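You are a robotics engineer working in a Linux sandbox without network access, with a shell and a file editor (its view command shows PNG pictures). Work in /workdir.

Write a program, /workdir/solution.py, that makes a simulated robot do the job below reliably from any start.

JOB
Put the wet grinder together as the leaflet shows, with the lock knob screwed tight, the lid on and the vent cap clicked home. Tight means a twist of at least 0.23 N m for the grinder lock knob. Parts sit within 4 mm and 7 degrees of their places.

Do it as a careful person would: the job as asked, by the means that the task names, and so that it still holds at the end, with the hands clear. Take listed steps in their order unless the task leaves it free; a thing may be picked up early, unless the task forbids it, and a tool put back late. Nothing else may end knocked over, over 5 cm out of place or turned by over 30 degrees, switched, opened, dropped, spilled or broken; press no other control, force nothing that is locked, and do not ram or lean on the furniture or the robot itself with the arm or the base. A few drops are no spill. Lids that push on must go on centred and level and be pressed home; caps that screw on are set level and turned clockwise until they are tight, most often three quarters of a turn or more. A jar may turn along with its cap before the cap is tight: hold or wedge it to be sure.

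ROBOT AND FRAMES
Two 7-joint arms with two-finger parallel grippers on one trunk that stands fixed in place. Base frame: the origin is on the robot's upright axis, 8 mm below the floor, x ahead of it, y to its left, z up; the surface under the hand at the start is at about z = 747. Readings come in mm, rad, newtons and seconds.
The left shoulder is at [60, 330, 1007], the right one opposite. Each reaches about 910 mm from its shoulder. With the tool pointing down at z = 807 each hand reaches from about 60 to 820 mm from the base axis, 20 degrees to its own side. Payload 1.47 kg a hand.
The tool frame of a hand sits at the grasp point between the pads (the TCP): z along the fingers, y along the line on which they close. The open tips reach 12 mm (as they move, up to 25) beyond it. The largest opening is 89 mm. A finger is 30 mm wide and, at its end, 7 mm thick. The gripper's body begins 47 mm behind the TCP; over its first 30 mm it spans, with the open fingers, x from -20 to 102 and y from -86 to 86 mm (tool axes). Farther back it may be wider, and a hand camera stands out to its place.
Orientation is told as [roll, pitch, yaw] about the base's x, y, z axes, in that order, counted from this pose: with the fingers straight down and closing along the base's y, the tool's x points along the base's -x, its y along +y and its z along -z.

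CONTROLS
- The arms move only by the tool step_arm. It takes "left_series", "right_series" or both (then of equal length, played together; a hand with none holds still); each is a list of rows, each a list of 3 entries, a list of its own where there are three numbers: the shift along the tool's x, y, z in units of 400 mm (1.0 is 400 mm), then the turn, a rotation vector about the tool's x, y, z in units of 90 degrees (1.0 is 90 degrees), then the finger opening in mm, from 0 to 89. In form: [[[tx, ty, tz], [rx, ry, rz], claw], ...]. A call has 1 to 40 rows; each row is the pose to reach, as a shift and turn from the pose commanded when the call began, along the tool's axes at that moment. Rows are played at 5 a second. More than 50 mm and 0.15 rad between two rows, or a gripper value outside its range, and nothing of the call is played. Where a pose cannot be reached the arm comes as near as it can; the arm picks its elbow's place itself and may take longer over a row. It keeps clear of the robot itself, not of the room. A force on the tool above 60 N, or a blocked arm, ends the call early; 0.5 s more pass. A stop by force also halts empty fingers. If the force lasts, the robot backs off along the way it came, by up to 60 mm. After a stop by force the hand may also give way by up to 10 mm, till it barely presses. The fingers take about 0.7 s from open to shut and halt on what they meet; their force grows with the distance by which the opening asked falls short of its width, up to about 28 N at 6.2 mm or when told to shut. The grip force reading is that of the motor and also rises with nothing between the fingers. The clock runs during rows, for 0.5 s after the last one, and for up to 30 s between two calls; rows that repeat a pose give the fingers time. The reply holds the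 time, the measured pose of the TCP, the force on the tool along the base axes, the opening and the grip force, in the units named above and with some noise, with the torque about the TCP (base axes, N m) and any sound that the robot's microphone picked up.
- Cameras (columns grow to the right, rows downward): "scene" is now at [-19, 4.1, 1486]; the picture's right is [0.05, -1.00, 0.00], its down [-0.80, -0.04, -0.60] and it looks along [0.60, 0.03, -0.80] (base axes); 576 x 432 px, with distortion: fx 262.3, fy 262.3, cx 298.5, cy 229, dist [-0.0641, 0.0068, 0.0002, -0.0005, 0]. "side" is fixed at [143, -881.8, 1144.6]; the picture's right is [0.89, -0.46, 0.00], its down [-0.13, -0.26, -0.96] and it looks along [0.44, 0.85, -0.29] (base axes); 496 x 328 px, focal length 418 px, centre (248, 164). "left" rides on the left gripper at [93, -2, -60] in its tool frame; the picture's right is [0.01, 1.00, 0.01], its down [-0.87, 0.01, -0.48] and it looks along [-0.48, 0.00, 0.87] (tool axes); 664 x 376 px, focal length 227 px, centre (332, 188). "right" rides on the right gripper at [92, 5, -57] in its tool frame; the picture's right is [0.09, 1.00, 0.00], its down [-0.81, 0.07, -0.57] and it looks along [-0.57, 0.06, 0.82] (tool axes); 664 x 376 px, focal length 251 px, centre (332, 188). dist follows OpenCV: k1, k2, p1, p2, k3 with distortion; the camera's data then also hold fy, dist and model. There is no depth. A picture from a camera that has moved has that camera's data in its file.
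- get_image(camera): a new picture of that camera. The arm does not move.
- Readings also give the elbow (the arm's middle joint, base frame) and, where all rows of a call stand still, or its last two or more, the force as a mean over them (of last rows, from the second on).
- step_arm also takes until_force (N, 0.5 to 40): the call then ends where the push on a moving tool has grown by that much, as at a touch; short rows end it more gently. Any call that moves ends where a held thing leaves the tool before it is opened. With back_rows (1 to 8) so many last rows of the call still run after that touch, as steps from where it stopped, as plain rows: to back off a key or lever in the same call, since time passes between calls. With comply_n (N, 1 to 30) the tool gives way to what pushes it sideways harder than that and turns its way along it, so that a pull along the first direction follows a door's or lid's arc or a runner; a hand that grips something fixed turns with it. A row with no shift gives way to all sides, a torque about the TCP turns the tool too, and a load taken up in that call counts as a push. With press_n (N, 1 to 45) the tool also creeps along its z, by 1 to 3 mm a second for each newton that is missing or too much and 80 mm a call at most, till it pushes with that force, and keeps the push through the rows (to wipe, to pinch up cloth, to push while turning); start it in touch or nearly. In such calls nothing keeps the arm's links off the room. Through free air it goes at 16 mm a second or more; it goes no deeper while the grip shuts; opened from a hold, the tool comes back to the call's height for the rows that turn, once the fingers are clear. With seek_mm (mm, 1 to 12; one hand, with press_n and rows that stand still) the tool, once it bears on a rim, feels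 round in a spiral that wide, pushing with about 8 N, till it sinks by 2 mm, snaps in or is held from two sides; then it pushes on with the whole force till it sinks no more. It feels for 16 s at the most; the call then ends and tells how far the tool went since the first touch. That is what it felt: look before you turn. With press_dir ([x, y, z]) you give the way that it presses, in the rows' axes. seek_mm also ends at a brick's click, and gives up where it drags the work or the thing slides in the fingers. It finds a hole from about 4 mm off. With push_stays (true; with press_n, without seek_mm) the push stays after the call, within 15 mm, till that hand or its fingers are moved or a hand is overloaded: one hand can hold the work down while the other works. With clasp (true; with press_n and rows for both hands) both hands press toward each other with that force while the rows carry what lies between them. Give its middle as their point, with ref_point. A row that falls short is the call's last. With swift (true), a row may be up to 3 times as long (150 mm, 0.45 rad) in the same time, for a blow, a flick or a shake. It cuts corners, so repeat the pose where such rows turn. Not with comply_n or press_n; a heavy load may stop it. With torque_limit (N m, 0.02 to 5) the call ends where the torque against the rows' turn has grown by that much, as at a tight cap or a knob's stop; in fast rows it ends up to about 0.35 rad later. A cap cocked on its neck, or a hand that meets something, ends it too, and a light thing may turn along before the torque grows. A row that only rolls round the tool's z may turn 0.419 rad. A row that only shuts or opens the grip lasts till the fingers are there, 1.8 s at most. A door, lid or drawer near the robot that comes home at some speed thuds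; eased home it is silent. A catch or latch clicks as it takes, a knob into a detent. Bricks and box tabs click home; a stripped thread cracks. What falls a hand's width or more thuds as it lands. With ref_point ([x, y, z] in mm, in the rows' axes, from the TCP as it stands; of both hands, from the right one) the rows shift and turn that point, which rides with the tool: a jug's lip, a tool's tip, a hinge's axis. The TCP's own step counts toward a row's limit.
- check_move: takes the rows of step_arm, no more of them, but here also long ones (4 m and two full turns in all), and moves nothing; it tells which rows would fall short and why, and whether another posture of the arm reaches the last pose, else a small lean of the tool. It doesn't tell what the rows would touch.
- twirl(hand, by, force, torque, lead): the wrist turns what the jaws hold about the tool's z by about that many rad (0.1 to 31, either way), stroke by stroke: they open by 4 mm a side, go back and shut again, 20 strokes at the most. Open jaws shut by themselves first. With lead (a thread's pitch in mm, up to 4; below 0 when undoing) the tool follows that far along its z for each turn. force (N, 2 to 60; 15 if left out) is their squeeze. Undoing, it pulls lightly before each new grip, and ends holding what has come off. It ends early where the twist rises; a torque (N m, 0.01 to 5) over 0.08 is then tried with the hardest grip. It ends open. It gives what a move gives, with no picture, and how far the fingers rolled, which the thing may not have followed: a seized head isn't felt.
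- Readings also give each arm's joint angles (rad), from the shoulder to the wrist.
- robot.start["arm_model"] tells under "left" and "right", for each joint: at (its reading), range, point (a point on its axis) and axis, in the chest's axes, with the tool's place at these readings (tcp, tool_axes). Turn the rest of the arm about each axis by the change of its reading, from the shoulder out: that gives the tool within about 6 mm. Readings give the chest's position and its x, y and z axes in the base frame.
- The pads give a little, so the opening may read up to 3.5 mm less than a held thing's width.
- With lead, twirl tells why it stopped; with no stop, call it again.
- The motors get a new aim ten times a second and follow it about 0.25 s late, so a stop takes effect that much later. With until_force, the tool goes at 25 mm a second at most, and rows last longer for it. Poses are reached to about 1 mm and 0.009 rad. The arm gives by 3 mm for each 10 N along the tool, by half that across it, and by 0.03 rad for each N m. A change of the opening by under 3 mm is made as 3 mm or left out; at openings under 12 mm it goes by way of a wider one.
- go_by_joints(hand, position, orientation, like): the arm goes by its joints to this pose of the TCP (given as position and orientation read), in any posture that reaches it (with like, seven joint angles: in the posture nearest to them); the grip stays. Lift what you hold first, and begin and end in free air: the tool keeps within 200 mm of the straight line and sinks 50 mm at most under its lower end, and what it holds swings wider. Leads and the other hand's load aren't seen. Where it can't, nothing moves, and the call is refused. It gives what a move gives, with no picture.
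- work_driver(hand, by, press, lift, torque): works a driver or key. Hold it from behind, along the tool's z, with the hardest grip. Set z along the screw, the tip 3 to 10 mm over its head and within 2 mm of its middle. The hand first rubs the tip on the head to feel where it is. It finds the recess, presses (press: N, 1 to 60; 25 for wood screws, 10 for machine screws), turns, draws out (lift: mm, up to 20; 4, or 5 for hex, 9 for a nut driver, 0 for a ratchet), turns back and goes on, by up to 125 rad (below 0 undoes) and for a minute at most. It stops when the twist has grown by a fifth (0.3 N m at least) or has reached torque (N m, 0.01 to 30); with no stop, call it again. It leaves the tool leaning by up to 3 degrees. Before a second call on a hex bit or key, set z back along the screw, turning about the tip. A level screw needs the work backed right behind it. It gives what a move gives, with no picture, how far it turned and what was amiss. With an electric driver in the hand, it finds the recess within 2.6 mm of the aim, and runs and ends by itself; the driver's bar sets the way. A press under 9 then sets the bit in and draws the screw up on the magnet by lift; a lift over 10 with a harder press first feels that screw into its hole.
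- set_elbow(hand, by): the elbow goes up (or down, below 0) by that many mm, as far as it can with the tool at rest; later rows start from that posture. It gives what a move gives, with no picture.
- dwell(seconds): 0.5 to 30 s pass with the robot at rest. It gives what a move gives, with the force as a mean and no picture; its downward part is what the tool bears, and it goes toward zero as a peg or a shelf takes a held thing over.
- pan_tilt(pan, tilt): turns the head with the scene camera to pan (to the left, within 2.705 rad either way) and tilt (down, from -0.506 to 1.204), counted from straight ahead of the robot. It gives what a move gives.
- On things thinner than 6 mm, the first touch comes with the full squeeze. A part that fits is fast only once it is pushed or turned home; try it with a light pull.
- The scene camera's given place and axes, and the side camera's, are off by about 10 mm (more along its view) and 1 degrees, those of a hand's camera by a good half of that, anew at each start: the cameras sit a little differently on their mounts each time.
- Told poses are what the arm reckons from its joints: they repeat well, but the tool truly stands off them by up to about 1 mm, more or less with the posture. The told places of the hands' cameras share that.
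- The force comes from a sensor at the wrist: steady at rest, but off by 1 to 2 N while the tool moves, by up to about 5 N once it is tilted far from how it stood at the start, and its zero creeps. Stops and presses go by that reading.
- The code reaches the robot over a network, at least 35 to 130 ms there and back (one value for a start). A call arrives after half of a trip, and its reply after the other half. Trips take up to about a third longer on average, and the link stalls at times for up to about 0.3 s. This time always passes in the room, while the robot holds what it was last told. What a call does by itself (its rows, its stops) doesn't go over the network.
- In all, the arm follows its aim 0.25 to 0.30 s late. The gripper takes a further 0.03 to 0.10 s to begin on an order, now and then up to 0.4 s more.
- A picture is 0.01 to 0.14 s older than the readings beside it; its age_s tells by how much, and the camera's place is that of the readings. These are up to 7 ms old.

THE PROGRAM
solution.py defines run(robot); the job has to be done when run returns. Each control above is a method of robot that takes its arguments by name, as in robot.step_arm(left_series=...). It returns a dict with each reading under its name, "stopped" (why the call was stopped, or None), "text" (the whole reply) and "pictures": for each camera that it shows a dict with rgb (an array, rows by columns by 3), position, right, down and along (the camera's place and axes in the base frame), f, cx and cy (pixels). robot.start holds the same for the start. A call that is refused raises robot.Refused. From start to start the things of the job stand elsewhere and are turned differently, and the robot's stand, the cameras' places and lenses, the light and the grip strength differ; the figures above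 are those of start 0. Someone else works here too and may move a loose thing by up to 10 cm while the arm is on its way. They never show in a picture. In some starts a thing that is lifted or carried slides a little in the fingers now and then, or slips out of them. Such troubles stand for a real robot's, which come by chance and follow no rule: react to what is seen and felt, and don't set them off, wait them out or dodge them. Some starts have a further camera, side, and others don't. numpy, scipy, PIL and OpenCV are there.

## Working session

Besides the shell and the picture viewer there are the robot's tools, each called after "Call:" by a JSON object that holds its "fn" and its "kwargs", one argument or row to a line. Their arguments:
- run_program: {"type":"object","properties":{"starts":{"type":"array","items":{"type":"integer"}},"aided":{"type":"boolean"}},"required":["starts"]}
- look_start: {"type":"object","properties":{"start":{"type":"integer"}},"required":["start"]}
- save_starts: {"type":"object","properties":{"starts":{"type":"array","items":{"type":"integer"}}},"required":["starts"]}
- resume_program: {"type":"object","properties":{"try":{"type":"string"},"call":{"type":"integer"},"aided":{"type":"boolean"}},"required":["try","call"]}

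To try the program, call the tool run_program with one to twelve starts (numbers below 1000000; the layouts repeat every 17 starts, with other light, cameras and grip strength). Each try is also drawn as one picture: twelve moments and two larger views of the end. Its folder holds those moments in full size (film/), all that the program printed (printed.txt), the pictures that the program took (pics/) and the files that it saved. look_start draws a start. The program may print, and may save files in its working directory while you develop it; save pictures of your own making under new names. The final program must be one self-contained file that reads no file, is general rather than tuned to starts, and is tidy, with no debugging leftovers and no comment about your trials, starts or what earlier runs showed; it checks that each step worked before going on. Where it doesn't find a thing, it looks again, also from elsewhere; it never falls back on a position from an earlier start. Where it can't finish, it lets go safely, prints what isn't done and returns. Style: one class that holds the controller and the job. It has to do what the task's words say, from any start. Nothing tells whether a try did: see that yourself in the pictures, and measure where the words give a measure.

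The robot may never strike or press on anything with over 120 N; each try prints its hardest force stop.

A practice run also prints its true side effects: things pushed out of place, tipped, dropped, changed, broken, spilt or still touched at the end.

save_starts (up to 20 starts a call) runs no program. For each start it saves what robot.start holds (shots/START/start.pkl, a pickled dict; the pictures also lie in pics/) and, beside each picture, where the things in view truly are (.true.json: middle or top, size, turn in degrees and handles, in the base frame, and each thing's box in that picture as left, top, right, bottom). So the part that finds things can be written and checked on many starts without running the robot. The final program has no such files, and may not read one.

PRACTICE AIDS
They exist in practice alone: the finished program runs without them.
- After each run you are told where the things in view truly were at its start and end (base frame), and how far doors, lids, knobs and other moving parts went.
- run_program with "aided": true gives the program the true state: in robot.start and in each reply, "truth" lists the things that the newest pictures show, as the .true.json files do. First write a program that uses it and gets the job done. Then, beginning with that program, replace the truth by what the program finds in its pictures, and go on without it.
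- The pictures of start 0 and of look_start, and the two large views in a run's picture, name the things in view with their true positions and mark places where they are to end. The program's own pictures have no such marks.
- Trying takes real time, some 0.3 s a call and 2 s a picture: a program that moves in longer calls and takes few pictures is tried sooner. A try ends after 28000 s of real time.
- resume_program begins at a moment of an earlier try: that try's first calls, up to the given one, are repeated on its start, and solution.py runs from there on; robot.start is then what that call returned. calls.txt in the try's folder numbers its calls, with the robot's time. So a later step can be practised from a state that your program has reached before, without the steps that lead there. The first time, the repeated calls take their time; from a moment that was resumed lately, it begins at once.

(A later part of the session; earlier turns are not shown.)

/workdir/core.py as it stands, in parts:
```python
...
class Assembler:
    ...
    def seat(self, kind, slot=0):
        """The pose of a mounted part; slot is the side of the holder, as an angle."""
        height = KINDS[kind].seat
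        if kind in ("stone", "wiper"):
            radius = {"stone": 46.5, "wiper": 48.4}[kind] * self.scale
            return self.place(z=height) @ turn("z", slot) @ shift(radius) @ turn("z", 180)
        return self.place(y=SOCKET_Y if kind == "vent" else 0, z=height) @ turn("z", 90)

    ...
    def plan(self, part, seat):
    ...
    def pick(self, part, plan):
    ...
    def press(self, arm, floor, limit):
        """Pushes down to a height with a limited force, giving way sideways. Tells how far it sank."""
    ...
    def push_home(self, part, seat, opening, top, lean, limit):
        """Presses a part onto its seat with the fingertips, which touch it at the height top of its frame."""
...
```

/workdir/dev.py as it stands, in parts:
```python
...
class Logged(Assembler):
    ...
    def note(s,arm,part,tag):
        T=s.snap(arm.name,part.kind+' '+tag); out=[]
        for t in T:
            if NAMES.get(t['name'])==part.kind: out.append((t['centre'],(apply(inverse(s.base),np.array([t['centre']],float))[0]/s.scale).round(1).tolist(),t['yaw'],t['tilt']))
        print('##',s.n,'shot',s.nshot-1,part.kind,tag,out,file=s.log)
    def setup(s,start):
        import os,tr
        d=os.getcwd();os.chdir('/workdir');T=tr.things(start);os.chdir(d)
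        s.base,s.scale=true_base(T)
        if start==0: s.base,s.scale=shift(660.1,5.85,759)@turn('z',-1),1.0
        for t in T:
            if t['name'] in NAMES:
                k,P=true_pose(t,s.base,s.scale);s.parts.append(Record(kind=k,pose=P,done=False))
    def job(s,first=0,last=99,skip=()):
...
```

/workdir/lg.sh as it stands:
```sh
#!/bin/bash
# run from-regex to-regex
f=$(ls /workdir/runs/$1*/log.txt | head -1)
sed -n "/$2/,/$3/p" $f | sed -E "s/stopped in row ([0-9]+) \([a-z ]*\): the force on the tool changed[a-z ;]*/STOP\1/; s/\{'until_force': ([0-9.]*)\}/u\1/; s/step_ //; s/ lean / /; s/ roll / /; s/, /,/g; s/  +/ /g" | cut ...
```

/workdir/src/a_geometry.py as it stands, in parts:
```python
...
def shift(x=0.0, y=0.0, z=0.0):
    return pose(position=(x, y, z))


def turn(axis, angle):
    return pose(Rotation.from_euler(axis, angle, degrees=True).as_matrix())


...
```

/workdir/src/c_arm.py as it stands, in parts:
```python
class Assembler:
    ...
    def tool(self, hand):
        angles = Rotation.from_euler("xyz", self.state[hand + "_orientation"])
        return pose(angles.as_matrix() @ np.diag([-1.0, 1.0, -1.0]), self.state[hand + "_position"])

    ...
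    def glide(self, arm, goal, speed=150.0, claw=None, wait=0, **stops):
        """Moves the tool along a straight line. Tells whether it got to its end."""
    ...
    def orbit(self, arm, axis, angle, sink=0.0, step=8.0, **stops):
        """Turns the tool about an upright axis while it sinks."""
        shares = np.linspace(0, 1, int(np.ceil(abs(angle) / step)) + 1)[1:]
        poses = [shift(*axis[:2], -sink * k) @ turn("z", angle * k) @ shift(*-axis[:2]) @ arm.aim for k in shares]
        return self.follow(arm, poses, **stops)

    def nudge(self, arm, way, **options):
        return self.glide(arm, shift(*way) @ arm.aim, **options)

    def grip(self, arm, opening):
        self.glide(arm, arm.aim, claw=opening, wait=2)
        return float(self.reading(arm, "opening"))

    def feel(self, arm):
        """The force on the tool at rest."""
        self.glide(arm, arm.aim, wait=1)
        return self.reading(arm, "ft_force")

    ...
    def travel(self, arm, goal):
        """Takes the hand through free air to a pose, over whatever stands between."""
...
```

```bash
cd /workdir; ./lg.sh 013 'knob above' 'xxxx' 190
```

```text
## 5 shot 0 knob above [([368.0,-166.0,761.0],[-289.1,-176.9,2.0],-19.0,10)]
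6 573.5 l [ 371.1 -166.2 807.8] az 176 18 0 F [0.4,-0.5,-0.8] [0.09,0.09,-0.04] o 47.5 0.0 
7 575.1 l [ 371.1 -166.3 786.5] az 176 18 0 F [0.1,-0.3,-0.7] [0.06,0.07,-0.03] o 47.5 0.0 u3 
8 576.3 l [ 371. -166.5 782.9] az 176 18 0 F [-0.7,-0.8,0.4] [0.12,0.01,-0.03] o 47.5 0.0 u3 
9 578.2 l [ 371.1 -166.3 782.6] az 176 18 1 F [0.3,-0.3,-0.8] [0.06,0.1,-0.03] o 32.3 27.5 
## 10 shot 1 knob gripped [([368.0,-166.0,762.0],[-289.1,-176.9,3.0],-19.0,10)]
11 579.5 l [ 370.8 -165.9 794.2] az 176 18 1 F [0.4,-0.3,-1.5] [0.06,0.13,-0.03] o 32.3 27.7 
12 580.6 l [ 370.6 -166.3 844.2] az 176 18 1 F [0.4,-0.3,-1.1] [0.07,0.09,-0.03] o 32.3 27.2 
## 13 shot 2 knob lifted [([368.0,-166.0,824.0],[-289.1,-176.9,65.0],-19.0,10)]
14 585.3 go_by l [ 653.3 3.9 1109.2] az 14 28 -0 F [0.1,-0.2,-0.9] [0.05,-0.02,0.0] o 32.3 27.8 
15 586.4 go_by l [ 654. 4.3 1027.3] az 14 28 -0 F [0.2,-0.5,-1.3] [0.1,-0.04,0.01] o 32.3 27.9 
16 587.4 l [ 653.9 4. 1027.6] az 14 28 -0 F [0.3,-0.8,-1.0] [0.14,-0.01,0.04] o 32.3 27.8 
## 17 shot 3 knob hover [([660.0,5.0,1008.0],[-0.1,-0.9,249.0],179.0,1)]
18 588.7 l [ 653.8 4.5 1012.8] az 14 28 -0 F [0.0,-0.1,-0.9] [0.04,-0.04,0.0] o 32.3 28.0 u3 
19 591.4 l [ 654. 4.6 1002.4] az 14 28 -0 F [0.2,0.1,-0.7] [0.07,-0.05,0.02] o 32.3 28.3 u3 STOP11
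## 20 shot 4 knob touch [([660.0,6.0,982.0],[-0.1,0.1,223.0],179.0,0)]
21 592.3 l [ 654. 4.6 1002.4] az 14 28 -0 F [-0.8,0.4,2.9] [0.16,0.05,0.04] o 32.3 27.5 
22 594.1 l [ 654.9 9.3 1002.1] az -31 28 -0 F [-2.0,2.0,2.8] [0.11,0.1,0.01] o 32.3 27.9 {'torque_limit': 0.2} 
23 595.9 l [ 658.4 12.1 1001.7] az -76 28 -0 F [-3.1,2.0,3.8] [0.02,0.09,0.0] o 32.3 27.4 {'torque_limit': 0.2} 
## 24 shot 5 knob turned [([660.0,6.0,982.0],[-0.1,0.1,223.0],89.0,0)]
25 596.8 l [ 658.4 12.1 1001.7] az -76 28 -0 F [1.8,0.9,-0.3] [0.0,0.0,-0.02] o 32.3 27.6 
26 598.2 l [ 657.8 11.5 1001.6] az -76 28 0 F [0.1,-0.3,-0.7] [0.02,0.0,-0.02] o 42.0 0.0 
27 601.3 l [ 653.1 4.3 1002.4] az 14 28 -0 F [-0.1,0.0,-0.5] [0.02,-0.03,-0.02] o 42.0 0.0 
## 28 shot 6 knob back [([660.0,6.0,982.0],[-0.1,0.1,223.0],89.0,0)]
29 602.8 l [ 653. 4.3 1002.3] az 14 28 -0 F [-0.1,0.1,-0.2] [0.08,-0.01,0.0] o 32.3 22.5 
30 604.6 l [ 653.8 9.7 1002.2] az -31 28 -0 F [-0.2,2.9,-1.0] [0.08,-0.04,0.04] o 32.3 23.1 {'torque_limit': 0.2} 
31 606.4 l [ 658.4 13.2 1002. ] az -76 28 0 F [-0.5,3.4,-0.5] [0.08,0.04,0.0] o 32.3 22.6 {'torque_limit': 0.2} 
## 32 shot 7 knob turned [([660.0,6.0,982.0],[-0.1,0.1,223.0],-1.0,0)]
33 607.2 l [ 658.4 13.2 1002. ] az -76 28 0 F [-0.5,3.6,-0.6] [0.06,0.03,0.0] o 32.3 22.2 
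34 608.6 l [ 658.3 12.9 1002.2] az -76 28 0 F [0.2,-0.6,-0.9] [0.02,0.02,-0.03] o 42.0 0.0 
35 611.8 l [ 652.1 3.6 1002.8] az 14 28 0 F [0.2,-0.2,-0.4] [0.05,0.0,-0.01] o 42.0 0.0 
## 36 shot 8 knob back [([660.0,6.0,982.0],[-0.1,0.1,223.0],-1.0,0)]
37 613.8 l [ 651.9 4.1 1002.5] az 14 28 0 F [0.1,-0.1,-0.7] [0.08,-0.03,0.01] o 32.8 28.1 
38 615.6 l [ 653.3 10.4 1002.6] az -31 28 0 F [-3.7,2.5,-0.2] [-0.01,0.0,0.04] o 32.8 27.3 {'torque_limit': 0.2} 
39 617.4 l [ 658.1 14.2 1002.4] az -76 28 0 F [-0.1,2.3,-0.7] [0.05,0.03,0.0] o 32.8 28.0 {'torque_limit': 0.2} 
## 40 shot 9 knob turned [([660.0,6.0,982.0],[-0.1,0.1,223.0],-91.0,0)]
41 618.2 l [ 658.1 14.2 1002.4] az -76 28 0 F [0.5,2.3,-0.4] [0.03,0.1,-0.03] o 32.8 27.4 
42 619.6 l [ 658.3 13.6 1002.8] az -76 28 0 F [0.5,-0.9,-0.7] [0.1,0.06,-0.03] o 42.0 0.0 
43 622.6 l [ 651.8 4.3 1003. ] az 14 28 -0 F [0.4,0.1,-0.6] [0.02,0.01,-0.02] o 42.0 0.1 
## 44 shot 10 knob back [([660.0,6.0,982.0],[-0.1,0.1,223.0],-91.0,0)]
45 624.1 l [ 650.9 3.8 1003.1] az 14 28 -0 F [0.0,-0.4,-0.7] [0.09,-0.05,0.02] o 32.3 22.2 
46 625.9 l [ 652.2 10.8 1003.1] az -31 28 -0 F [-0.5,2.4,-0.9] [0.03,0.01,0.01] o 32.3 21.9 {'torque_limit': 0.2} 
47 627.7 l [ 658.2 15.1 1002.8] az -76 28 0 F [0.3,3.2,-0.4] [0.12,0.0,0.0] o 32.8 22.5 {'torque_limit': 0.2} 
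## 48 shot 11 knob turned [([660.0,6.0,981.0],[-0.1,0.1,222.0],179.0,0)]
49 628.6 l [ 658.2 15.1 1002.8] az -76 28 0 F [0.2,2.9,-0.5] [0.14,-0.03,0.02] o 32.8 22.5 
50 630.0 l [ 658.1 14.7 1003. ] az -76 28 0 F [0.4,0.0,-0.7] [-0.02,0.05,-0.05] o 42.0 0.0 
51 633.1 l [ 650.7 3.5 1003.4] az 14 28 0 F [0.4,-0.3,-0.7] [0.06,0.02,0.01] o 42.0 0.0 
## 52 shot 12 knob back [([660.0,6.0,981.0],[-0.1,0.1,222.0],179.0,0)]
53 634.6 l [ 650.6 3.7 1003.3] az 14 28 -0 F [-0.1,0.6,-0.9] [0.08,0.01,0.02] o 32.3 22.5 
54 636.5 l [ 652. 11.1 1003. ] az -31 28 -0 F [-0.6,2.6,-0.9] [0.08,-0.05,0.05] o 32.3 22.2 {'torque_limit': 0.2} 
55 638.3 l [ 657.8 15.7 1003.1] az -76 28 0 F [0.0,3.0,-0.7] [0.07,0.03,0.0] o 32.3 22.3 {'torque_limit': 0.2} 
## 56 shot 13 knob turned [([660.0,6.0,981.0],[-0.1,0.1,222.0],89.0,0)]
57 639.1 l [ 657.8 15.8 1003.1] az -76 28 0 F [0.4,1.0,-0.6] [0.09,-0.01,-0.02] o 32.3 22.2 
58 640.5 l [ 657.6 15. 1003.5] az -76 28 0 F [0.1,-0.4,-0.5] [0.03,0.02,-0.01] o 42.0 0.1 
59 643.7 l [ 649.6 3.5 1003.6] az 14 28 0 F [0.3,-0.6,-0.8] [0.1,-0.02,0.01] o 42.0 0.1 
## 60 shot 14 knob back [([660.0,6.0,981.0],[-0.1,0.1,222.0],89.0,0)]
61 645.7 l [ 649.8 3.3 1003.7] az 14 28 -0 F [0.0,-0.1,-0.8] [0.08,-0.06,0.02] o 32.8 27.6 
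62 647.6 l [ 651. 11.6 1003.5] az -31 28 -0 F [-1.3,1.9,-0.7] [0.1,-0.01,0.01] o 32.8 27.7 {'torque_limit': 0.2} 
63 649.4 l [ 657.9 16.2 1003.4] az -76 28 0 F [-0.5,2.3,-0.8] [0.02,0.03,0.0] o 32.8 27.4 {'torque_limit': 0.2} 
## 64 shot 15 knob turned [([660.0,6.0,981.0],[-0.1,0.1,222.0],-2.0,0)]
65 650.2 l [ 658. 16.2 1003.4] az -76 28 0 F [-0.8,2.3,-1.0] [0.02,0.07,-0.02] o 32.8 27.1 
66 651.6 l [ 657.9 15.8 1003.7] az -76 28 0 F [0.0,-0.4,-1.0] [0.0,-0.02,-0.01] o 42.0 0.1 
67 654.6 l [ 649.6 3.3 1003.4] az 14 28 0 F [0.4,-0.7,-0.9] [0.11,0.0,0.02] o 42.0 0.0 
## 68 shot 16 knob back [([660.0,6.0,981.0],[-0.1,0.1,222.0],-2.0,0)]
69 656.1 l [ 649.2 3.2 1003.8] az 14 28 0 F [0.3,-0.3,-0.5] [0.09,0.01,0.02] o 32.8 22.7 
70 657.9 l [ 650.6 11.9 1003.7] az -31 28 -0 F [-1.6,0.5,-0.9] [0.07,0.13,0.03] o 32.8 22.1 {'torque_limit': 0.2} 
71 659.9 l [ 657.6 16.8 1003.4] az -76 28 0 F [-1.8,2.4,-0.7] [0.02,0.03,0.0] o 32.8 22.4 {'torque_limit': 0.2} 
## 72 shot 17 knob turned [([660.0,6.0,980.0],[-0.1,0.1,221.0],-92.0,0)]
73 660.8 l [ 657.6 16.8 1003.4] az -76 28 0 F [0.0,0.6,-0.7] [0.03,0.05,-0.02] o 32.8 22.2 
74 662.1 l [ 657.6 16.8 1003.4] az -76 28 0 F [0.0,-0.6,-0.6] [0.05,0.0,-0.01] o 42.0 0.1 
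75 665.1 l [ 649.3 2.7 1004.2] az 14 28 0 F [0.1,-0.1,-0.8] [0.05,-0.04,-0.01] o 42.0 0.1 
## 76 shot 18 knob back [([660.0,6.0,980.0],[-0.1,0.1,221.0],-92.0,0)]
77 667.1 l [ 649.1 3.2 1004. ] az 14 28 0 F [0.2,-0.3,-0.8] [0.08,-0.03,0.0] o 32.8 27.5 
78 668.9 l [ 650.5 11.9 1003.9] az -31 28 0 F [0.6,1.4,-0.4] [-0.17,-0.01,0.01] o 32.8 27.2 {'torque_limit': 0.2} 
79 670.7 l [ 657.6 17.2 1003.8] az -76 28 0 F [1.5,0.7,-0.6] [0.06,0.01,0.01] o 32.8 27.3 {'torque_limit': 0.2} 
## 80 shot 19 knob turned [([660.0,6.0,980.0],[-0.1,0.1,221.0],178.0,0)]
81 671.6 l [ 657.6 17.2 1003.8] az -76 28 0 F [2.1,0.1,-0.6] [0.05,-0.02,0.01] o 32.8 28.0 
82 673.0 l [ 657.4 16.9 1004. ] az -76 28 0 F [0.3,-0.1,-0.6] [-0.01,0.05,-0.05] o 42.0 0.0 
83 675.9 l [ 648.2 3.3 1004.1] az 14 28 -0 F [0.5,-0.3,-0.6] [0.06,0.03,0.02] o 42.0 0.1 
## 84 shot 20 knob back [([660.0,6.0,980.0],[-0.1,0.1,221.0],178.0,0)]
85 677.4 l [ 648.3 2.9 1004.3] az 14 28 -0 F [0.4,-0.6,-0.7] [0.07,-0.02,0.01] o 32.8 22.2 
```

```bash
cd /workdir; cat > solution.py <<'E'
import sys; sys.path.insert(0,'/workdir')
from dev import *
def run(robot):
    A=Logged(robot);A.setup(0)
    A.arms['right'].claw=33
    A.job(99,12,skip=(7,))
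    p=[p for p in A.parts if p.kind=='knob'][0];seat=A.seat('knob');b=A.plan(p,seat);arm=b.arm
    A.pick(p,b)
    ax=seat[:3,3];rot=lambda a:shift(*ax[:2])@turn('z',a)@shift(*-ax[:2])
    T=rot(67)@b.give.tool
    A.travel(arm,shift(z=30)@T);arm.bias=A.feel(arm);A.note(arm,p,'hover')
    A.glide(arm,shift(z=16)@T,speed=25,until_force=3)
    A.glide(arm,shift(z=0)@T,speed=6,until_force=3);A.note(arm,p,'touch')
    T=shift(z=arm.aim[2,3]-T[2,3])@T
    A.nudge(arm,-3*UP)
    for k in range(20):
        ok=A.orbit(arm,ax,-135,.4,torque_limit=.15)
        A.note(arm,p,'turned')
        if not ok: break
        if k==0: A.nudge(arm,3*UP)
        A.grip(arm,42);A.orbit(arm,ax,135);arm.aim=A.tool(arm.name);T=shift(z=-.38)@T;A.glide(arm,T);A.grip(arm,0)
    for k in range(25):
        A.orbit(arm,ax,-3);A.feel(arm)
        if k%4==0: A.note(arm,p,'turned')
E
```

```text
(no output)
```

Call:
{"fn": "resume_program", "kwargs": {
  "try": "012_start0",
  "call": 456,
  "aided": true
}}

```text
start 0: the program ran to its end; ended at 809 s after 165 calls; force stops 0; side effects: wg knob is still touched; picture: runs/014_start0/film.png
truly, at the start (base frame, mm): blue shaft seal middle [533.0, 343.0, 764.0], turned 130.0 degrees; black drive coupling middle [377.0, 147.0, 764.0], turned -71.0 degrees; steel grinder drum middle [698.0, 341.0, 805.0], turned 119.0 degrees; red thrust bush middle [440.0, 281.0, 764.0], turned 101.0 degrees; white stone holder middle [529.0, 211.0, 786.0], turned 165.0 degrees; roller stone middle [503.0, 106.0, 790.0], turned -1.0 degrees; blue batter wiper middle [508.0, -55.0, 790.0], turned -178.0 degrees; roller stone middle [501.0, 16.0, 790.0], turned 179.0 degrees; blue batter wiper middle [505.0, -122.0, 791.0], turned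 179.0 degrees; yellow keeper disc middle [422.0, -343.0, 764.0], turned -62.0 degrees; pressure spring middle [470.0, -336.0, 769.0], turned -67.0 degrees; brass spring collar middle [535.0, -434.0, 753.0], turned -107.0 degrees; clear grinder lid middle [663.0, -310.0, 780.0], turned 108.0 degrees; grinder lock knob middle [368.0, -166.0, 761.0], turned -19.0 degrees; white vent cap middle [437.0, -273.0, 766.0], turned 66.0 degrees; wet grinder base middle [659.0, -41.0, 868.0], turned -91.0 degrees
truly, at the end (base frame, mm): steel grinder drum middle [659.0, 6.0, 884.0], turned 29.0 degrees; white stone holder middle [660.0, 6.0, 895.0], turned 88.0 degrees; roller stone middle [660.0, -40.0, 888.0], turned 1.0 degrees; blue batter wiper middle [611.0, 8.0, 891.0], turned 178.0 degrees; roller stone middle [661.0, 52.0, 888.0], turned 178.0 degrees; blue batter wiper middle [505.0, -122.0, 791.0], turned 179.0 degrees; yellow keeper disc middle [660.0, 6.0, 928.0], turned -34.0 degrees; pressure spring middle [660.0, 6.0, 943.0], turned -48.0 degrees; brass spring collar middle [660.0, 7.0, 959.0], turned -3.0 degrees; clear grinder lid middle [663.0, -310.0, 780.0], turned 108.0 degrees; grinder lock knob middle [659.0, 7.0, 976.0], turned -32.0 degrees; white vent cap middle [436.0, -273.0, 766.0], turned 66.0 degrees; wet grinder base middle [659.0, -40.0, 868.0], turned -91.0 degrees; green work board middle [579.0, -30.0, 760.0], turned -91.0 degrees; wet grinder leaflet middle [896.0, -23.0, 880.0], turned -92.0 degrees
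```

```bash
cd /workdir; ./lg.sh 014 'knob touch' 'xxxx' 250 > v/t.txt; grep -E "turned|limit" v/t.txt | head -40| cut -c1-150; tail -58 v/t.txt | grep -v turned | awk 'NR%2==1' | cut -c1-200
```

```text
22 596.8 l [ 661.2 12.7 1002.2] az -99 28 -0 F [-1.9,1.9,4.2] [0.04,0.17,-0.01] o 32.3 28.4 {'torque_limit': 0.15} 
## 23 shot 5 knob turned [([660.0,6.0,982.0],[-0.1,0.1,223.0],66.0,0)]
29 609.4 l [ 661.1 12.7 1000.9] az -99 28 0 F [-0.1,0.6,-1.1] [0.08,-0.19,-0.06] o 33.7 27.7 {'torque_limit': 0.15} 
## 30 shot 6 knob turned [([660.0,6.0,982.0],[-0.1,0.1,223.0],-69.0,0)]
35 621.0 l [ 661.1 12.5 1001.2] az -99 28 -0 F [0.7,-0.1,-0.9] [-0.01,-0.01,-0.01] o 32.3 28.4 {'torque_limit': 0.15} 
## 36 shot 7 knob turned [([660.0,6.0,981.0],[-0.1,0.1,222.0],156.0,0)]
41 632.7 l [ 661.1 13. 1000.3] az -99 28 -0 F [1.1,0.6,-0.6] [0.12,-0.01,-0.03] o 33.7 27.5 {'torque_limit': 0.15} 
## 42 shot 8 knob turned [([660.0,6.0,981.0],[-0.1,0.1,222.0],20.0,0)]
47 644.4 l [ 661.1 12.1 1000.5] az -99 28 0 F [-3.5,1.7,-0.8] [0.01,0.01,-0.06] o 32.8 28.1 {'torque_limit': 0.15} 
## 48 shot 9 knob turned [([660.0,6.0,980.0],[-0.1,0.1,221.0],-115.0,0)]
53 656.5 l [ 661.1 12.6 1000.2] az -99 28 -0 F [0.6,0.5,-0.8] [0.0,-0.04,0.0] o 33.7 27.8 {'torque_limit': 0.15} 
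## 54 shot 10 knob turned [([660.0,6.0,980.0],[-0.1,0.1,221.0],110.0,0)]
59 668.2 l [661.4 13.6 999.4] az -99 28 0 F [1.2,4.0,-0.7] [0.12,0.05,0.01] o 32.8 28.0 {'torque_limit': 0.15} 
## 60 shot 11 knob turned [([660.0,6.0,979.0],[-0.1,0.1,220.0],-25.0,0)]
65 680.8 l [661.2 12.7 999.7] az -99 28 0 F [-1.3,2.8,-0.6] [0.03,-0.07,-0.02] o 33.7 27.9 {'torque_limit': 0.15} 
## 66 shot 12 knob turned [([660.0,6.0,979.0],[-0.1,0.1,220.0],-161.0,0)]
71 692.5 l [661.4 12.7 999.2] az -99 28 0 F [1.7,-1.7,-0.7] [-0.04,0.08,-0.02] o 32.8 28.0 {'torque_limit': 0.15} 
## 72 shot 13 knob turned [([660.0,6.0,979.0],[-0.1,0.1,220.0],64.0,0)]
77 704.4 l [661.4 13.5 999.2] az -99 28 0 F [0.8,1.9,-0.3] [0.19,0.1,-0.04] o 33.7 29.0 {'torque_limit': 0.15} 
## 78 shot 14 knob turned [([660.0,6.0,978.0],[-0.1,0.1,219.0],-71.0,0)]
83 716.0 l [661.2 13.2 998.2] az -99 28 0 F [-0.6,2.6,-0.7] [-0.02,0.05,0.0] o 32.8 27.5 {'torque_limit': 0.15} 
## 84 shot 15 knob turned [([660.0,6.0,978.0],[-0.1,0.1,219.0],154.0,0)]
89 727.8 l [661.1 13.2 997.9] az -99 28 0 F [1.9,-1.0,-0.6] [0.19,0.02,0.01] o 33.7 27.2 {'torque_limit': 0.15} 
## 90 shot 16 knob turned [([660.0,6.0,977.0],[-0.1,0.1,218.0],19.0,0)]
95 739.4 l [661. 12.3 997.6] az -99 28 -0 F [1.9,0.4,-0.5] [0.2,0.01,-0.04] o 32.8 28.0 {'torque_limit': 0.15} 
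## 96 shot 17 knob turned [([660.0,6.0,977.0],[-0.1,0.1,218.0],-116.0,0)]
101 751.1 l [661.2 13. 997.2] az -99 28 0 F [5.5,-1.2,-0.7] [0.12,0.12,0.01] o 33.7 27.5 {'torque_limit': 0.15} 
## 102 shot 18 knob turned [([660.0,6.0,976.0],[-0.1,0.1,217.0],109.0,0)]
107 763.5 l [658.7 12.5 996.9] az -77 28 0 F [-0.6,0.1,-0.4] [0.16,0.04,-0.2] o 32.8 28.3 {'torque_limit': 0.15} stopped in row 15 (left hand): the to
## 108 shot 19 knob turned [([660.0,6.0,976.0],[-0.1,0.1,217.0],-4.0,0)]
## 111 shot 20 knob turned [([660.0,6.0,976.0],[-0.1,0.1,217.0],-6.0,0)]
## 120 shot 21 knob turned [([660.0,6.0,976.0],[-0.1,0.1,217.0],-17.0,0)]
## 129 shot 22 knob turned [([660.0,6.0,976.0],[-0.1,0.1,217.0],-27.0,0)]
## 138 shot 23 knob turned [([660.0,6.0,976.0],[-0.1,0.1,217.0],-31.0,0)]
## 147 shot 24 knob turned [([660.0,6.0,976.0],[-0.1,0.1,217.0],-32.0,0)]
## 156 shot 25 knob turned [([660.0,6.0,976.0],[-0.1,0.1,217.0],-32.0,0)]
## 165 shot 26 knob turned [([659.0,7.0,976.0],[-1.1,1.1,217.0],-32.0,0)]
109 764.5 l [658.9 12.5 996.9] az -79 28 -0 F [-1.0,-0.5,-0.4] [0.1,-0.01,0.17] o 32.8 27.7 
112 766.4 l [659.2 12.6 996.9] az -82 28 0 F [-0.7,-0.8,-0.4] [0.16,-0.15,0.23] o 32.8 27.8 
114 768.1 l [659.5 12.5 996.8] az -86 28 0 F [0.3,-0.3,-0.1] [0.02,0.21,0.2] o 32.8 28.3 
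116 769.9 l [659.9 12.7 996.7] az -88 28 0 F [-1.1,-0.4,-0.4] [0.06,0.07,0.27] o 32.8 28.3 
118 771.7 l [660.2 12.7 996.7] az -91 28 0 F [-1.7,-0.3,-0.1] [0.06,0.04,0.29] o 32.8 28.1 
121 773.5 l [660.8 12.5 997. ] az -94 28 0 F [-0.6,-0.7,-0.2] [0.13,0.05,0.37] o 32.8 28.1 
123 775.4 l [661.2 12.5 997. ] az -97 28 0 F [-1.8,0.3,-0.4] [0.13,0.07,0.39] o 32.3 28.1 
125 777.3 l [661.2 12.2 996.8] az -100 28 0 F [-0.3,-0.9,-0.6] [0.13,0.38,0.4] o 32.8 28.2 
127 779.2 l [661.6 12. 996.8] az -103 28 0 F [-3.6,0.6,-0.5] [0.04,0.09,0.45] o 32.8 27.5 
130 781.0 l [662.1 12.1 996.7] az -106 28 0 F [-3.3,-0.3,-0.6] [0.07,0.27,0.53] o 32.8 27.8 
132 782.8 l [662.4 11.6 996.6] az -109 28 0 F [-3.4,-0.4,-0.1] [0.17,0.34,0.42] o 33.2 27.6 
134 784.6 l [662.4 10.9 996.6] az -112 28 0 F [-4.6,-2.1,0.2] [0.09,0.2,0.47] o 33.2 27.6 
136 786.4 l [662.7 10.6 996.6] az -115 28 1 F [-4.3,-1.4,-0.2] [0.08,0.26,0.41] o 33.7 27.6 
139 788.3 l [662.8 10.7 996.6] az -116 28 0 F [-1.0,-3.9,-0.2] [0.1,0.22,0.33] o 33.7 28.0 
141 790.0 l [662.7 10.7 996.6] az -116 28 0 F [4.8,-6.9,-0.2] [0.09,0.24,0.25] o 33.7 27.9 
143 791.8 l [662.8 10.9 996.5] az -117 28 0 F [-0.4,-4.0,0.7] [0.02,0.14,0.41] o 33.7 27.4 
145 793.6 l [662.7 10.9 996.4] az -117 28 -0 F [6.7,-7.7,0.4] [0.13,0.2,0.2] o 33.7 27.4 
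148 795.5 l [662.7 11. 996.4] az -118 28 -0 F [6.7,-7.0,0.0] [0.09,0.16,0.33] o 33.7 28.4 
150 797.2 l [662.7 11.1 996.3] az -118 28 -0 F [7.8,-7.7,1.2] [0.02,0.14,0.33] o 33.7 27.8 
152 799.0 l [662.6 11.1 996.3] az -118 28 -1 F [10.0,-8.0,0.9] [-0.08,0.09,0.25] o 33.7 28.1 
154 800.8 l [662.6 11.2 996.3] az -118 28 -1 F [12.0,-10.3,0.7] [-0.07,0.1,0.3] o 33.7 27.9 
157 802.6 l [662.5 11.3 996.3] az -119 28 -1 F [12.5,-10.2,0.5] [-0.1,-0.06,0.37] o 33.7 27.6 
159 804.4 l [662.2 11.3 996.3] az -119 28 -1 F [14.0,-10.9,1.7] [0.02,-0.06,0.25] o 33.7 27.8 
161 806.2 l [662.1 11.5 996.3] az -120 28 -1 F [15.9,-11.5,1.1] [-0.14,-0.09,0.24] o 33.7 27.9 
163 808.0 l [661.9 11.7 996.3] az -120 28 -1 F [16.4,-11.5,1.0] [-0.09,-0.05,0.27] o 34.1 28.0 
```

```bash
cd /workdir; grep " 777.3 s" runs/014_start0/calls.txt; cat > solution.py <<'E'
import sys; sys.path.insert(0,'/workdir')
from dev import *
def run(robot):
    A=Logged(robot);A.setup(0)
    A.arms['right'].claw=33
    A.job(99,13,skip=(7,))
    arm=A.arms['left'];A.grip(arm,42);A.nudge(arm,50*UP)
    for k in ('vent','lid'):
        p=[p for p in A.parts if p.kind==k][0];seat=A.seat(k);b=A.plan(p,seat);arm=b.arm
        A.pick(p,b);sp=KINDS[k];T=b.give.tool
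        A.travel(arm,shift(z=sp.hover-sp.seat)@T);arm.bias=A.feel(arm);A.note(arm,p,'hover')
        A.glide(arm,shift(z=14)@T,speed=25,until_force=3)
        A.glide(arm,shift(z=-8)@T,speed=6,until_force=3);A.note(arm,p,'touch')
        A.press(arm,T[2,3]-10,16);A.note(arm,p,'pressed')
        A.grip(arm,b.hold.width+8);arm.held=None;p.pose=seat;A.nudge(arm,40*UP);A.note(arm,p,'released')
        A.push_home(p,seat,{'vent':10,'lid':37}[k],sp.half[2],20,45)
E
```

```text
581 777.3 s step_arm
```

Call:
{"fn": "resume_program", "kwargs": {
  "try": "014_start0",
  "call": 581,
  "aided": true
}}

```text
start 0: the program crashed; ended at 933 s after 150 calls; force stops 0; side effects: wg lid is still touched; picture: runs/015_start0/film.png
truly, at the start (base frame, mm): blue shaft seal middle [533.0, 343.0, 764.0], turned 130.0 degrees; black drive coupling middle [377.0, 147.0, 764.0], turned -71.0 degrees; steel grinder drum middle [698.0, 341.0, 805.0], turned 119.0 degrees; red thrust bush middle [440.0, 281.0, 764.0], turned 101.0 degrees; white stone holder middle [529.0, 211.0, 786.0], turned 165.0 degrees; roller stone middle [503.0, 106.0, 790.0], turned -1.0 degrees; blue batter wiper middle [508.0, -55.0, 790.0], turned -178.0 degrees; roller stone middle [501.0, 16.0, 790.0], turned 179.0 degrees; blue batter wiper middle [505.0, -122.0, 791.0], turned 179.0 degrees; yellow keeper disc middle [422.0, -343.0, 764.0], turned -62.0 degrees; pressure spring middle [470.0, -336.0, 769.0], turned -67.0 degrees; brass spring collar middle [535.0, -434.0, 753.0], turned -107.0 degrees; clear grinder lid middle [663.0, -310.0, 780.0], turned 108.0 degrees; grinder lock knob middle [368.0, -166.0, 761.0], turned -19.0 degrees; white vent cap middle [437.0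, -273.0, 766.0], turned 66.0 degrees; wet grinder base middle [659.0, -41.0, 868.0], turned -91.0 degrees
truly, at the end (base frame, mm): steel grinder drum middle [660.0, 6.0, 884.0], turned 29.0 degrees; white stone holder middle [661.0, 6.0, 895.0], turned 89.0 degrees; roller stone middle [661.0, -40.0, 888.0], turned 1.0 degrees; blue batter wiper middle [612.0, 7.0, 891.0], turned 179.0 degrees; roller stone middle [662.0, 52.0, 888.0], turned 179.0 degrees; blue batter wiper middle [505.0, -122.0, 791.0], turned 179.0 degrees; yellow keeper disc middle [661.0, 6.0, 928.0], turned -33.0 degrees; pressure spring middle [661.0, 5.0, 943.0], turned -48.0 degrees; brass spring collar middle [661.0, 7.0, 959.0], turned -2.0 degrees; clear grinder lid middle [664.0, -309.0, 780.0], turned 108.0 degrees; grinder lock knob middle [660.0, 6.0, 976.0], turned -24.0 degrees; white vent cap middle [658.0, -139.0, 896.0], turned 89.0 degrees; wet grinder base middle [660.0, -41.0, 868.0], turned -91.0 degrees; green work board middle [580.0, -30.0, 760.0], turned -91.0 degrees; green checked napkin middle [630.0, -635.0, 766.0], its own corners [[739.0, -662.0, 748.0], [720.0, -562.0, 748.0], [539.0, -624.0, 748.0], [645.0, -751.0, 751.0]], 29% lying open; wet grinder leaflet middle [896.0, -23.0, 880.0], turned -92.0 degrees
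Traceback (most recent call last):
  File "solution.py", line 10, in run
    A.pick(p,b);sp=KINDS[k];T=b.give.tool
    ~~~~~~^^^^^
  File "/workdir/core.py", line 475, in pick
    raise RuntimeError(f"the {part.kind} is not in the hand")
RuntimeError: the lid is not in the hand
```

```bash
cd /workdir; ./lg.sh 015 'vent hover' 'xxxx' 200 | sed -E 's/\] \[[-0-9.,]*\] o/] o/' | head -120
```

```text
## 18 shot 3 vent hover [([658.0,-140.0,919.0],[0.4,-145.9,160.0],89.0,0)]
19 798.7 l [ 657.8 -139.4 931.4] az -31 20 0 F [0.2,-0.6,-0.3] o 46.4 27.4 u3 
20 802.0 l [ 657.1 -139.2 920.7] az -31 20 0 F [0.1,-0.2,0.4] o 46.4 27.2 u3 STOP13
## 21 shot 4 vent touch [([658.0,-140.0,897.0],[0.4,-145.9,138.0],89.0,0)]
22 802.8 l [ 657.1 -139.2 920.7] az -31 20 0 F [-0.2,-0.1,2.3] o 46.4 28.2 u14 
23 803.6 l [ 657.1 -139.2 920.7] az -31 20 0 F [-1.0,0.4,4.4] o 46.4 27.2 u14 
24 804.4 l [ 657.2 -139.2 920.6] az -31 20 0 F [-2.2,1.4,7.2] o 46.4 27.4 u14 
25 805.2 l [ 657. -139.2 920.6] az -31 20 0 F [-0.6,1.2,8.6] o 46.4 27.0 u14 
26 806.0 l [ 656.9 -139.1 920.5] az -31 21 0 F [-0.9,0.7,10.9] o 46.4 27.3 u14 
27 806.8 l [ 657. -139.1 920.5] az -31 21 0 F [-2.7,1.9,13.7] o 46.4 27.7 u14 
28 807.6 l [ 656.9 -139. 920.4] az -31 21 0 F [-0.7,1.1,13.3] o 46.4 27.1 u14 
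29 808.4 l [ 656.8 -139. 920.4] az -31 21 0 F [-1.1,1.1,14.5] o 46.4 28.0 u14 
30 809.1 l [ 656.8 -139.1 920.4] az -31 21 0 F [-1.4,1.4,15.5] o 46.4 27.8 u14 
31 809.9 l [ 656.7 -138.9 920.3] az -31 21 0 F [-0.4,-0.1,15.3] o 46.4 27.7 u14 
32 811.1 l [ 656.7 -138.9 920.7] az -31 20 0 F [0.3,-0.4,1.7] o 46.4 27.7 
## 33 shot 5 vent pressed [([657.0,-139.0,897.0],[-0.6,-144.9,138.0],89.0,0)]
34 812.6 l [ 656.6 -138.9 920. ] az -31 20 0 F [0.2,-0.3,-0.2] o 55.7 0.0 
35 813.6 l [ 656.6 -139. 960.8] az -31 20 0 F [0.6,-0.7,-0.3] o 55.7 0.0 
## 36 shot 6 vent released [([657.0,-140.0,897.0],[-0.6,-145.9,138.0],89.0,0)]
37 816.4 go_by l [ 449.3 40.7 1048.8] az -15 30 0 F [0.7,-0.2,0.1] o 55.7 0.0 
38 818.3 go_by l [ 368.9 440. 1080.1] az 15 25 -0 F [0.4,-0.5,-0.2] o 55.7 0.1 
39 821.2 go_by r [ 663.3 -139.4 955.2] az 14 20 -0 F [-0.5,-0.1,-0.5] o 33.2 0.0 
40 823.6 r [ 662.6 -138.4 955.3] az 14 20 -0 F [-0.3,0.1,-0.3] o 9.9 0.0 
41 824.6 r [ 662.7 -138.6 955.2] az 14 20 -0 F [-0.3,-0.1,-0.5] o 9.9 0.0 
## 42 shot 7 vent push hover [([657.0,-140.0,897.0],[-0.6,-145.9,138.0],89.0,0)]
43 826.3 r [ 663.1 -138.5 933.4] az 14 20 -0 F [-0.3,0.2,0.9] o 9.9 0.1 u3 
44 827.5 r [ 663.1 -138.5 933.4] az 14 20 -0 F [-0.6,-0.1,0.6] o 9.9 0.0 u3 STOP3
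45 828.3 r [ 663.4 -138.4 933.4] az 14 20 -0 F [-0.8,-0.2,2.5] o 9.9 0.0 u14 
46 829.1 r [ 663.5 -138.3 933.3] az 14 20 -0 F [-2.3,-0.6,4.9] o 9.9 0.0 u14 
47 829.9 r [ 663.4 -138.3 933.3] az 14 20 -0 F [-2.4,-1.0,7.9] o 9.9 0.1 u14 
48 830.7 r [ 663.5 -138.3 933.2] az 14 21 -0 F [-3.7,-1.4,10.1] o 9.9 0.1 u14 
49 831.5 r [ 663.4 -138.4 933.2] az 14 21 -0 F [-3.1,-0.8,13.0] o 9.9 0.0 u14 
50 832.2 r [ 663.4 -138.4 933.1] az 14 21 -0 F [-4.4,-1.2,16.5] o 9.9 0.0 u14 
51 833.0 r [ 662.5 -138.6 932.5] az 14 21 -0 F [-5.4,-1.8,20.3] o 9.9 0.1 u14 {'heard': 'snap'}
52 833.8 r [ 662.4 -138.6 932.5] az 14 21 -0 F [-7.3,-2.6,25.7] o 9.9 0.1 u14 
53 834.6 r [ 662.3 -138.6 932.5] az 14 21 -0 F [-7.7,-3.0,30.1] o 9.9 0.0 u14 
54 835.4 r [ 662.1 -138.7 932.5] az 14 22 -0 F [-7.5,-2.3,34.1] o 9.9 0.0 u14 
55 836.4 r [ 662. -138.7 932.4] az 14 22 -0 F [-8.6,-2.9,38.9] o 10.3 0.2 u14 
56 837.7 r [ 662.8 -138.7 932.8] az 14 23 -0 F [-1.0,-0.1,1.1] o 9.9 0.0 u14 stopped in row 1 (right hand): the arm was blocked (hand on something outside); the comman {'stops so fa
57 838.5 r [ 662.7 -138.8 932.8] az 14 23 -0 F [-2.1,-0.7,4.0] o 9.9 0.0 u14 {'stops so far': 1}
58 839.3 r [ 662.7 -138.8 932.8] az 14 23 -0 F [-3.5,-1.2,6.6] o 9.9 0.1 u14 {'stops so far': 1}
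59 840.0 r [ 662.6 -138.8 932.8] az 14 23 -0 F [-2.5,-1.1,9.7] o 9.9 0.0 u14 {'stops so far': 1}
60 840.8 r [ 662.5 -138.8 932.8] az 14 23 -0 F [-3.3,-0.4,12.0] o 9.9 0.1 u14 {'stops so far': 1}
61 841.6 r [ 662.4 -138.8 932.8] az 14 23 -0 F [-3.6,-2.1,15.2] o 9.9 0.0 u14 {'stops so far': 1}
62 842.4 r [ 662.4 -138.8 932.7] az 14 23 -0 F [-5.9,-1.8,19.9] o 9.9 0.0 u14 {'stops so far': 1}
63 843.2 r [ 662.2 -138.9 932.7] az 14 24 -0 F [-6.7,-2.4,24.1] o 9.9 0.0 u14 {'stops so far': 1}
64 844.0 r [ 662.1 -138.9 932.7] az 14 24 -0 F [-6.8,-2.9,28.4] o 9.9 0.0 u14 {'stops so far': 1}
65 844.8 r [ 662. -139. 932.7] az 14 24 -0 F [-6.5,-2.2,32.5] o 9.9 0.0 u14 {'stops so far': 1}
66 845.6 r [ 661.8 -138.9 932.2] az 14 25 -0 F [-7.6,-2.9,37.6] o 9.9 0.1 u14 {'stops so far': 1}
67 846.4 r [ 661.7 -138.9 932.2] az 14 25 -0 F [-7.8,-3.1,41.8] o 9.9 0.2 u14 {'stops so far': 1}
68 847.7 r [ 661.9 -139.1 932.6] az 14 25 -0 F [-1.7,-0.3,2.3] o 9.9 0.1 u14 stopped in row 1 (right hand): the arm was blocked (hand on something outside); the comman {'stops so fa
69 848.5 r [ 661.9 -139. 932.6] az 14 25 -0 F [-2.0,-0.5,4.8] o 9.9 0.1 u14 {'stops so far': 2}
70 849.2 r [ 661.9 -139. 932.6] az 14 25 -0 F [-3.4,-1.3,7.2] o 9.9 0.2 u14 {'stops so far': 2}
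71 850.0 r [ 661.9 -139. 932.5] az 14 25 -0 F [-5.4,-1.9,10.6] o 9.9 0.1 u14 {'stops so far': 2}
72 850.8 r [ 661.8 -139.1 932.5] az 14 26 -0 F [-5.0,-1.1,13.4] o 9.9 0.0 u14 {'stops so far': 2}
73 851.6 r [ 661.7 -139.2 932.5] az 14 26 -0 F [-4.2,-1.0,16.3] o 9.9 0.1 u14 {'stops so far': 2}
74 852.4 r [ 661.6 -139.1 932.5] az 14 26 -0 F [-5.8,-1.6,20.2] o 9.9 0.2 u14 {'stops so far': 2}
75 853.2 r [ 661.5 -139.2 932.4] az 14 26 -0 F [-6.2,-2.1,24.2] o 9.9 0.1 u14 {'stops so far': 2}
76 854.0 r [ 661.3 -139.2 932.4] az 14 27 -0 F [-6.8,-2.8,28.0] o 9.9 0.1 u14 {'stops so far': 2}
77 854.8 r [ 661.2 -139.3 932.5] az 14 27 -0 F [-7.3,-2.2,33.3] o 9.9 0.0 u14 {'stops so far': 2}
78 855.5 r [ 661. -139.3 932.5] az 14 27 -0 F [-7.8,-2.9,37.5] o 9.9 0.1 u14 {'stops so far': 2}
79 856.3 r [ 660.8 -139.3 932.4] az 14 28 -0 F [-6.0,-2.8,41.2] o 9.9 0.1 u14 {'stops so far': 2}
80 857.6 r [ 661. -139.4 932.9] az 14 28 -0 F [-3.0,-0.9,3.7] o 9.9 0.0 u14 stopped in row 1 (right hand): the arm was blocked (hand on something outside); the comman {'stops so far
81 858.4 r [ 660.9 -139.3 932.8] az 14 28 -0 F [-2.0,-1.1,5.1] o 9.9 0.1 u14 {'stops so far': 3}
82 859.2 r [ 660.9 -139.3 932.8] az 14 28 -0 F [-3.3,-1.5,7.9] o 9.9 0.2 u14 {'stops so far': 3}
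83 860.0 r [ 660.8 -139.4 932.7] az 14 28 -0 F [-5.0,-1.1,11.0] o 9.9 0.0 u14 {'stops so far': 3}
84 860.8 r [ 660.7 -139.4 932.7] az 14 29 -0 F [-5.2,-1.4,14.0] o 9.9 0.0 u14 {'stops so far': 3}
85 861.6 r [ 660.7 -139.6 932.7] az 14 29 -0 F [-4.5,-1.6,16.7] o 9.9 0.1 u14 {'stops so far': 3}
86 862.4 r [ 660.5 -139.6 932.7] az 14 29 -0 F [-4.2,-1.7,20.9] o 9.9 0.1 u14 {'stops so far': 3}
87 863.1 r [ 660.5 -139.6 932.6] az 14 29 -0 F [-6.2,-2.3,24.6] o 9.9 0.0 u14 {'stops so far': 3}
88 863.9 r [ 660.3 -139.7 932.6] az 14 30 -0 F [-7.0,-2.1,29.7] o 9.9 0.1 u14 {'stops so far': 3}
89 864.7 r [ 660.2 -139.7 932.6] az 14 30 -0 F [-7.2,-2.4,33.7] o 9.9 0.2 u14 {'stops so far': 3}
90 865.5 r [ 659.8 -139.5 932.6] az 14 30 -0 F [-8.5,-3.2,39.2] o 10.3 0.7 u14 {'stops so far': 3}
91 866.3 r [ 659.7 -139.5 932.6] az 14 31 -0 F [-8.7,-3.3,42.0] o 10.3 0.1 u14 {'stops so far': 3}
92 867.6 r [ 659.7 -139.7 933. ] az 14 31 -0 F [-2.1,-0.4,3.0] o 9.9 0.0 u14 stopped in row 1 (right hand): the arm was blocked (hand on something outside); the comman {'stops so f
93 868.4 r [ 659.7 -139.6 932.9] az 14 31 -0 F [-2.1,-0.8,5.2] o 9.9 0.0 u14 {'stops so far': 4}
94 869.2 r [ 659.7 -139.6 932.9] az 14 31 -0 F [-3.4,-1.1,7.6] o 9.9 0.2 u14 {'stops so far': 4}
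95 870.0 r [ 659.6 -139.7 932.9] az 14 32 -0 F [-5.0,-0.7,11.1] o 9.9 0.2 u14 {'stops so far': 4}
96 870.8 r [ 659.5 -139.7 932.8] az 14 32 -0 F [-4.6,-1.1,14.0] o 9.9 0.0 u14 {'stops so far': 4}
97 871.5 r [ 659.4 -139.8 932.8] az 14 32 -0 F [-4.5,-1.2,16.5] o 9.9 0.2 u14 {'stops so far': 4}
98 872.4 r [ 659.1 -139.9 932.8] az 14 32 -0 F [-4.8,-1.6,20.8] o 9.9 0.0 u14 {'stops so far': 4}
99 873.1 r [ 659.1 -139.9 932.7] az 14 32 -0 F [-6.2,-2.1,24.1] o 9.9 0.0 u14 {'stops so far': 4}
100 873.9 r [ 658.9 -139.9 932.7] az 14 33 -0 F [-7.6,-2.7,29.5] o 9.9 0.0 u14 {'stops so far': 4}
101 874.7 r [ 658.8 -140. 932.6] az 14 33 -0 F [-7.4,-2.4,33.5] o 9.9 0.0 u14 {'stops so far': 4}
102 875.7 r [ 658.6 -140.1 932.6] az 14 34 -0 F [-8.3,-2.8,39.0] o 9.9 0.1 u14 {'stops so far': 4}
103 876.5 r [ 658.6 -140.2 932.5] az 14 34 -0 F [-6.2,-2.9,41.1] o 9.9 0.1 u14 {'stops so far': 4}
104 877.8 r [ 658.7 -140.2 932.9] az 14 34 -0 F [-2.1,-0.5,3.2] o 9.9 0.1 u14 stopped in row 1 (right hand): the arm was blocked (hand on something outside); the comman {'stops so f
105 879.0 r [ 659. -140.5 932.3] az 14 20 0 F [0.6,0.6,3.4] o 9.9 0.1 {'stops so far': 5}
106 880.5 r [ 661. -139.5 934.4] az 14 20 0 F [0.0,0.1,-0.5] o 9.9 0.1 u6 {'stops so far': 5}
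107 881.9 r [ 661.5 -139.8 932.3] az 14 20 0 F [-0.6,-0.1,0.0] o 9.9 0.2 u3 STOP4{'stops so far': 5}
108 883.6 r [ 657.4 -139.5 933. ] az 14 20 0 F [-0.2,0.0,-0.5] o 9.9 0.1 u6 {'stops so far': 5}
109 885.0 r [ 657.2 -139.1 932.2] az 14 20 0 F [-0.8,-0.2,0.1] o 9.9 0.1 u3 STOP4{'stops so far': 5}
110 886.0 r [ 657.9 -139.2 934.2] az 14 20 0 F [-0.5,-0.1,-0.6] o 9.9 0.2 u6 {'stops so far': 5}
111 887.4 r [ 658.1 -139.1 932.3] az 14 20 0 F [-0.4,-0.1,0.1] o 9.9 0.1 u3 STOP4{'stops so far': 5}
112 888.5 r [ 657.5 -141.5 934.7] az 14 20 -0 F [-0.6,-0.4,-0.6] o 9.9 0.0 u6 {'stops so far': 5}
113 889.9 r [ 657.9 -141.3 932.4] az 14 20 -0 F [-0.6,-0.1,0.0] o 9.9 0.1 u3 STOP4{'stops so far': 5}
114 890.9 r [ 658.6 -141.7 934.1] az 14 20 0 F [-0.6,-0.5,-0.4] o 9.9 0.0 u6 {'stops so far': 5}
115 892.5 r [ 658.1 -141.4 932.2] az 14 20 0 F [-0.9,-0.2,-0.1] o 9.9 0.1 u3 STOP4{'stops so far': 5}
116 893.5 r [ 659.7 -140.1 934.3] az 14 21 -0 F [-0.3,0.1,-0.5] o 9.9 0.1 u6 {'stops so far': 5}
117 894.8 r [ 659.7 -140.3 932.3] az 14 21 -0 F [-0.2,0.0,-0.2] o 9.9 0.1 u3 STOP4{'stops so far': 5}
118 895.7 r [ 660.2 -139.3 934.5] az 14 20 0 F [-0.5,-0.1,-0.3] o 9.9 0.0 u6 {'stops so far': 5}
119 897.4 r [ 660.6 -139.5 932.5] az 14 20 0 F [-0.7,0.0,0.1] o 9.9 0.1 u3 STOP4{'stops so far': 5}
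120 898.4 r [ 659.5 -138.5 934.4] az 14 20 0 F [-0.2,0.3,-0.4] o 9.9 0.1 u6 {'stops so far': 5}
121 900.0 r [ 659.7 -138.1 932.4] az 14 20 0 F [-0.8,-0.1,0.2] o 9.9 0.1 u3 STOP4{'stops so far': 5}
122 901.0 r [ 658.5 -138.6 934.6] az 14 20 0 F [-0.3,-0.2,-0.5] o 9.9 0.0 u6 {'stops so far': 5}
123 902.3 r [ 658.7 -138.4 932.3] az 14 20 0 F [-0.6,-0.2,0.0] o 9.9 0.1 u3 STOP4{'stops so far': 5}
124 903.3 r [ 657.1 -138.9 934.5] az 14 20 0 F [-0.1,0.0,-0.4] o 9.9 0.1 u6 {'stops so far': 5}
125 904.7 r [ 656.7 -138.8 932.3] az 14 20 0 F [-0.6,-0.3,0.1] o 9.9 0.1 u3 STOP4{'stops so far': 5}
126 905.7 r [ 657.8 -140.2 934.4] az 14 20 0 F [-0.3,0.2,-0.4] o 9.9 0.0 u6 {'stops so far': 5}
127 907.1 r [ 657.1 -139.8 932.3] az 14 20 0 F [-0.8,-0.3,0.1] o 9.9 0.0 u3 STOP4{'stops so far': 5}
128 908.1 r [ 657.1 -141. 934.3] az 14 20 0 F [-0.5,-0.1,-0.6] o 9.9 0.1 u6 {'stops so far': 5}
129 909.6 r [ 656.6 -141.2 932.4] az 14 20 0 F [-0.4,-0.1,0.2] o 9.9 0.0 u3 STOP4{'stops so far': 5}
130 910.6 r [ 657.3 -141.5 934.3] az 14 20 0 F [-0.7,0.0,-0.7] o 9.9 0.1 u6 {'stops so far': 5}
131 912.2 r [ 657.6 -141.4 932.4] az 14 20 0 F [-0.6,-0.4,0.0] o 9.9 0.1 u3 STOP4{'stops so far': 5}
132 913.2 r [ 658.8 -142.8 934.8] az 14 20 0 F [-0.3,-0.1,-0.5] o 9.9 0.2 u6 {'stops so far': 5}
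133 914.8 r [ 658.5 -142.6 932.4] az 14 20 0 F [-0.3,-0.4,0.2] o 9.9 0.1 u3 STOP4{'stops so far': 5}
134 915.8 r [ 659.4 -141.7 934.4] az 14 20 0 F [-0.3,0.1,-0.3] o 9.9 0.0 u6 {'stops so far': 5}
135 917.2 r [ 659.7 -141.6 932.2] az 14 20 0 F [-0.8,-0.1,0.1] o 9.9 0.1 u3 STOP4{'stops so far': 5}
136 918.2 r [ 660.5 -141. 934.2] az 14 20 -0 F [-0.5,-0.2,-0.6] o 9.9 0.1 u6 {'stops so far': 5}
137 919.5 r [ 660.8 -141. 932.3] az 14 20 -0 F [-0.4,-0.1,-0.1] o 9.9 0.1 u3 STOP4{'stops so far': 5}
```

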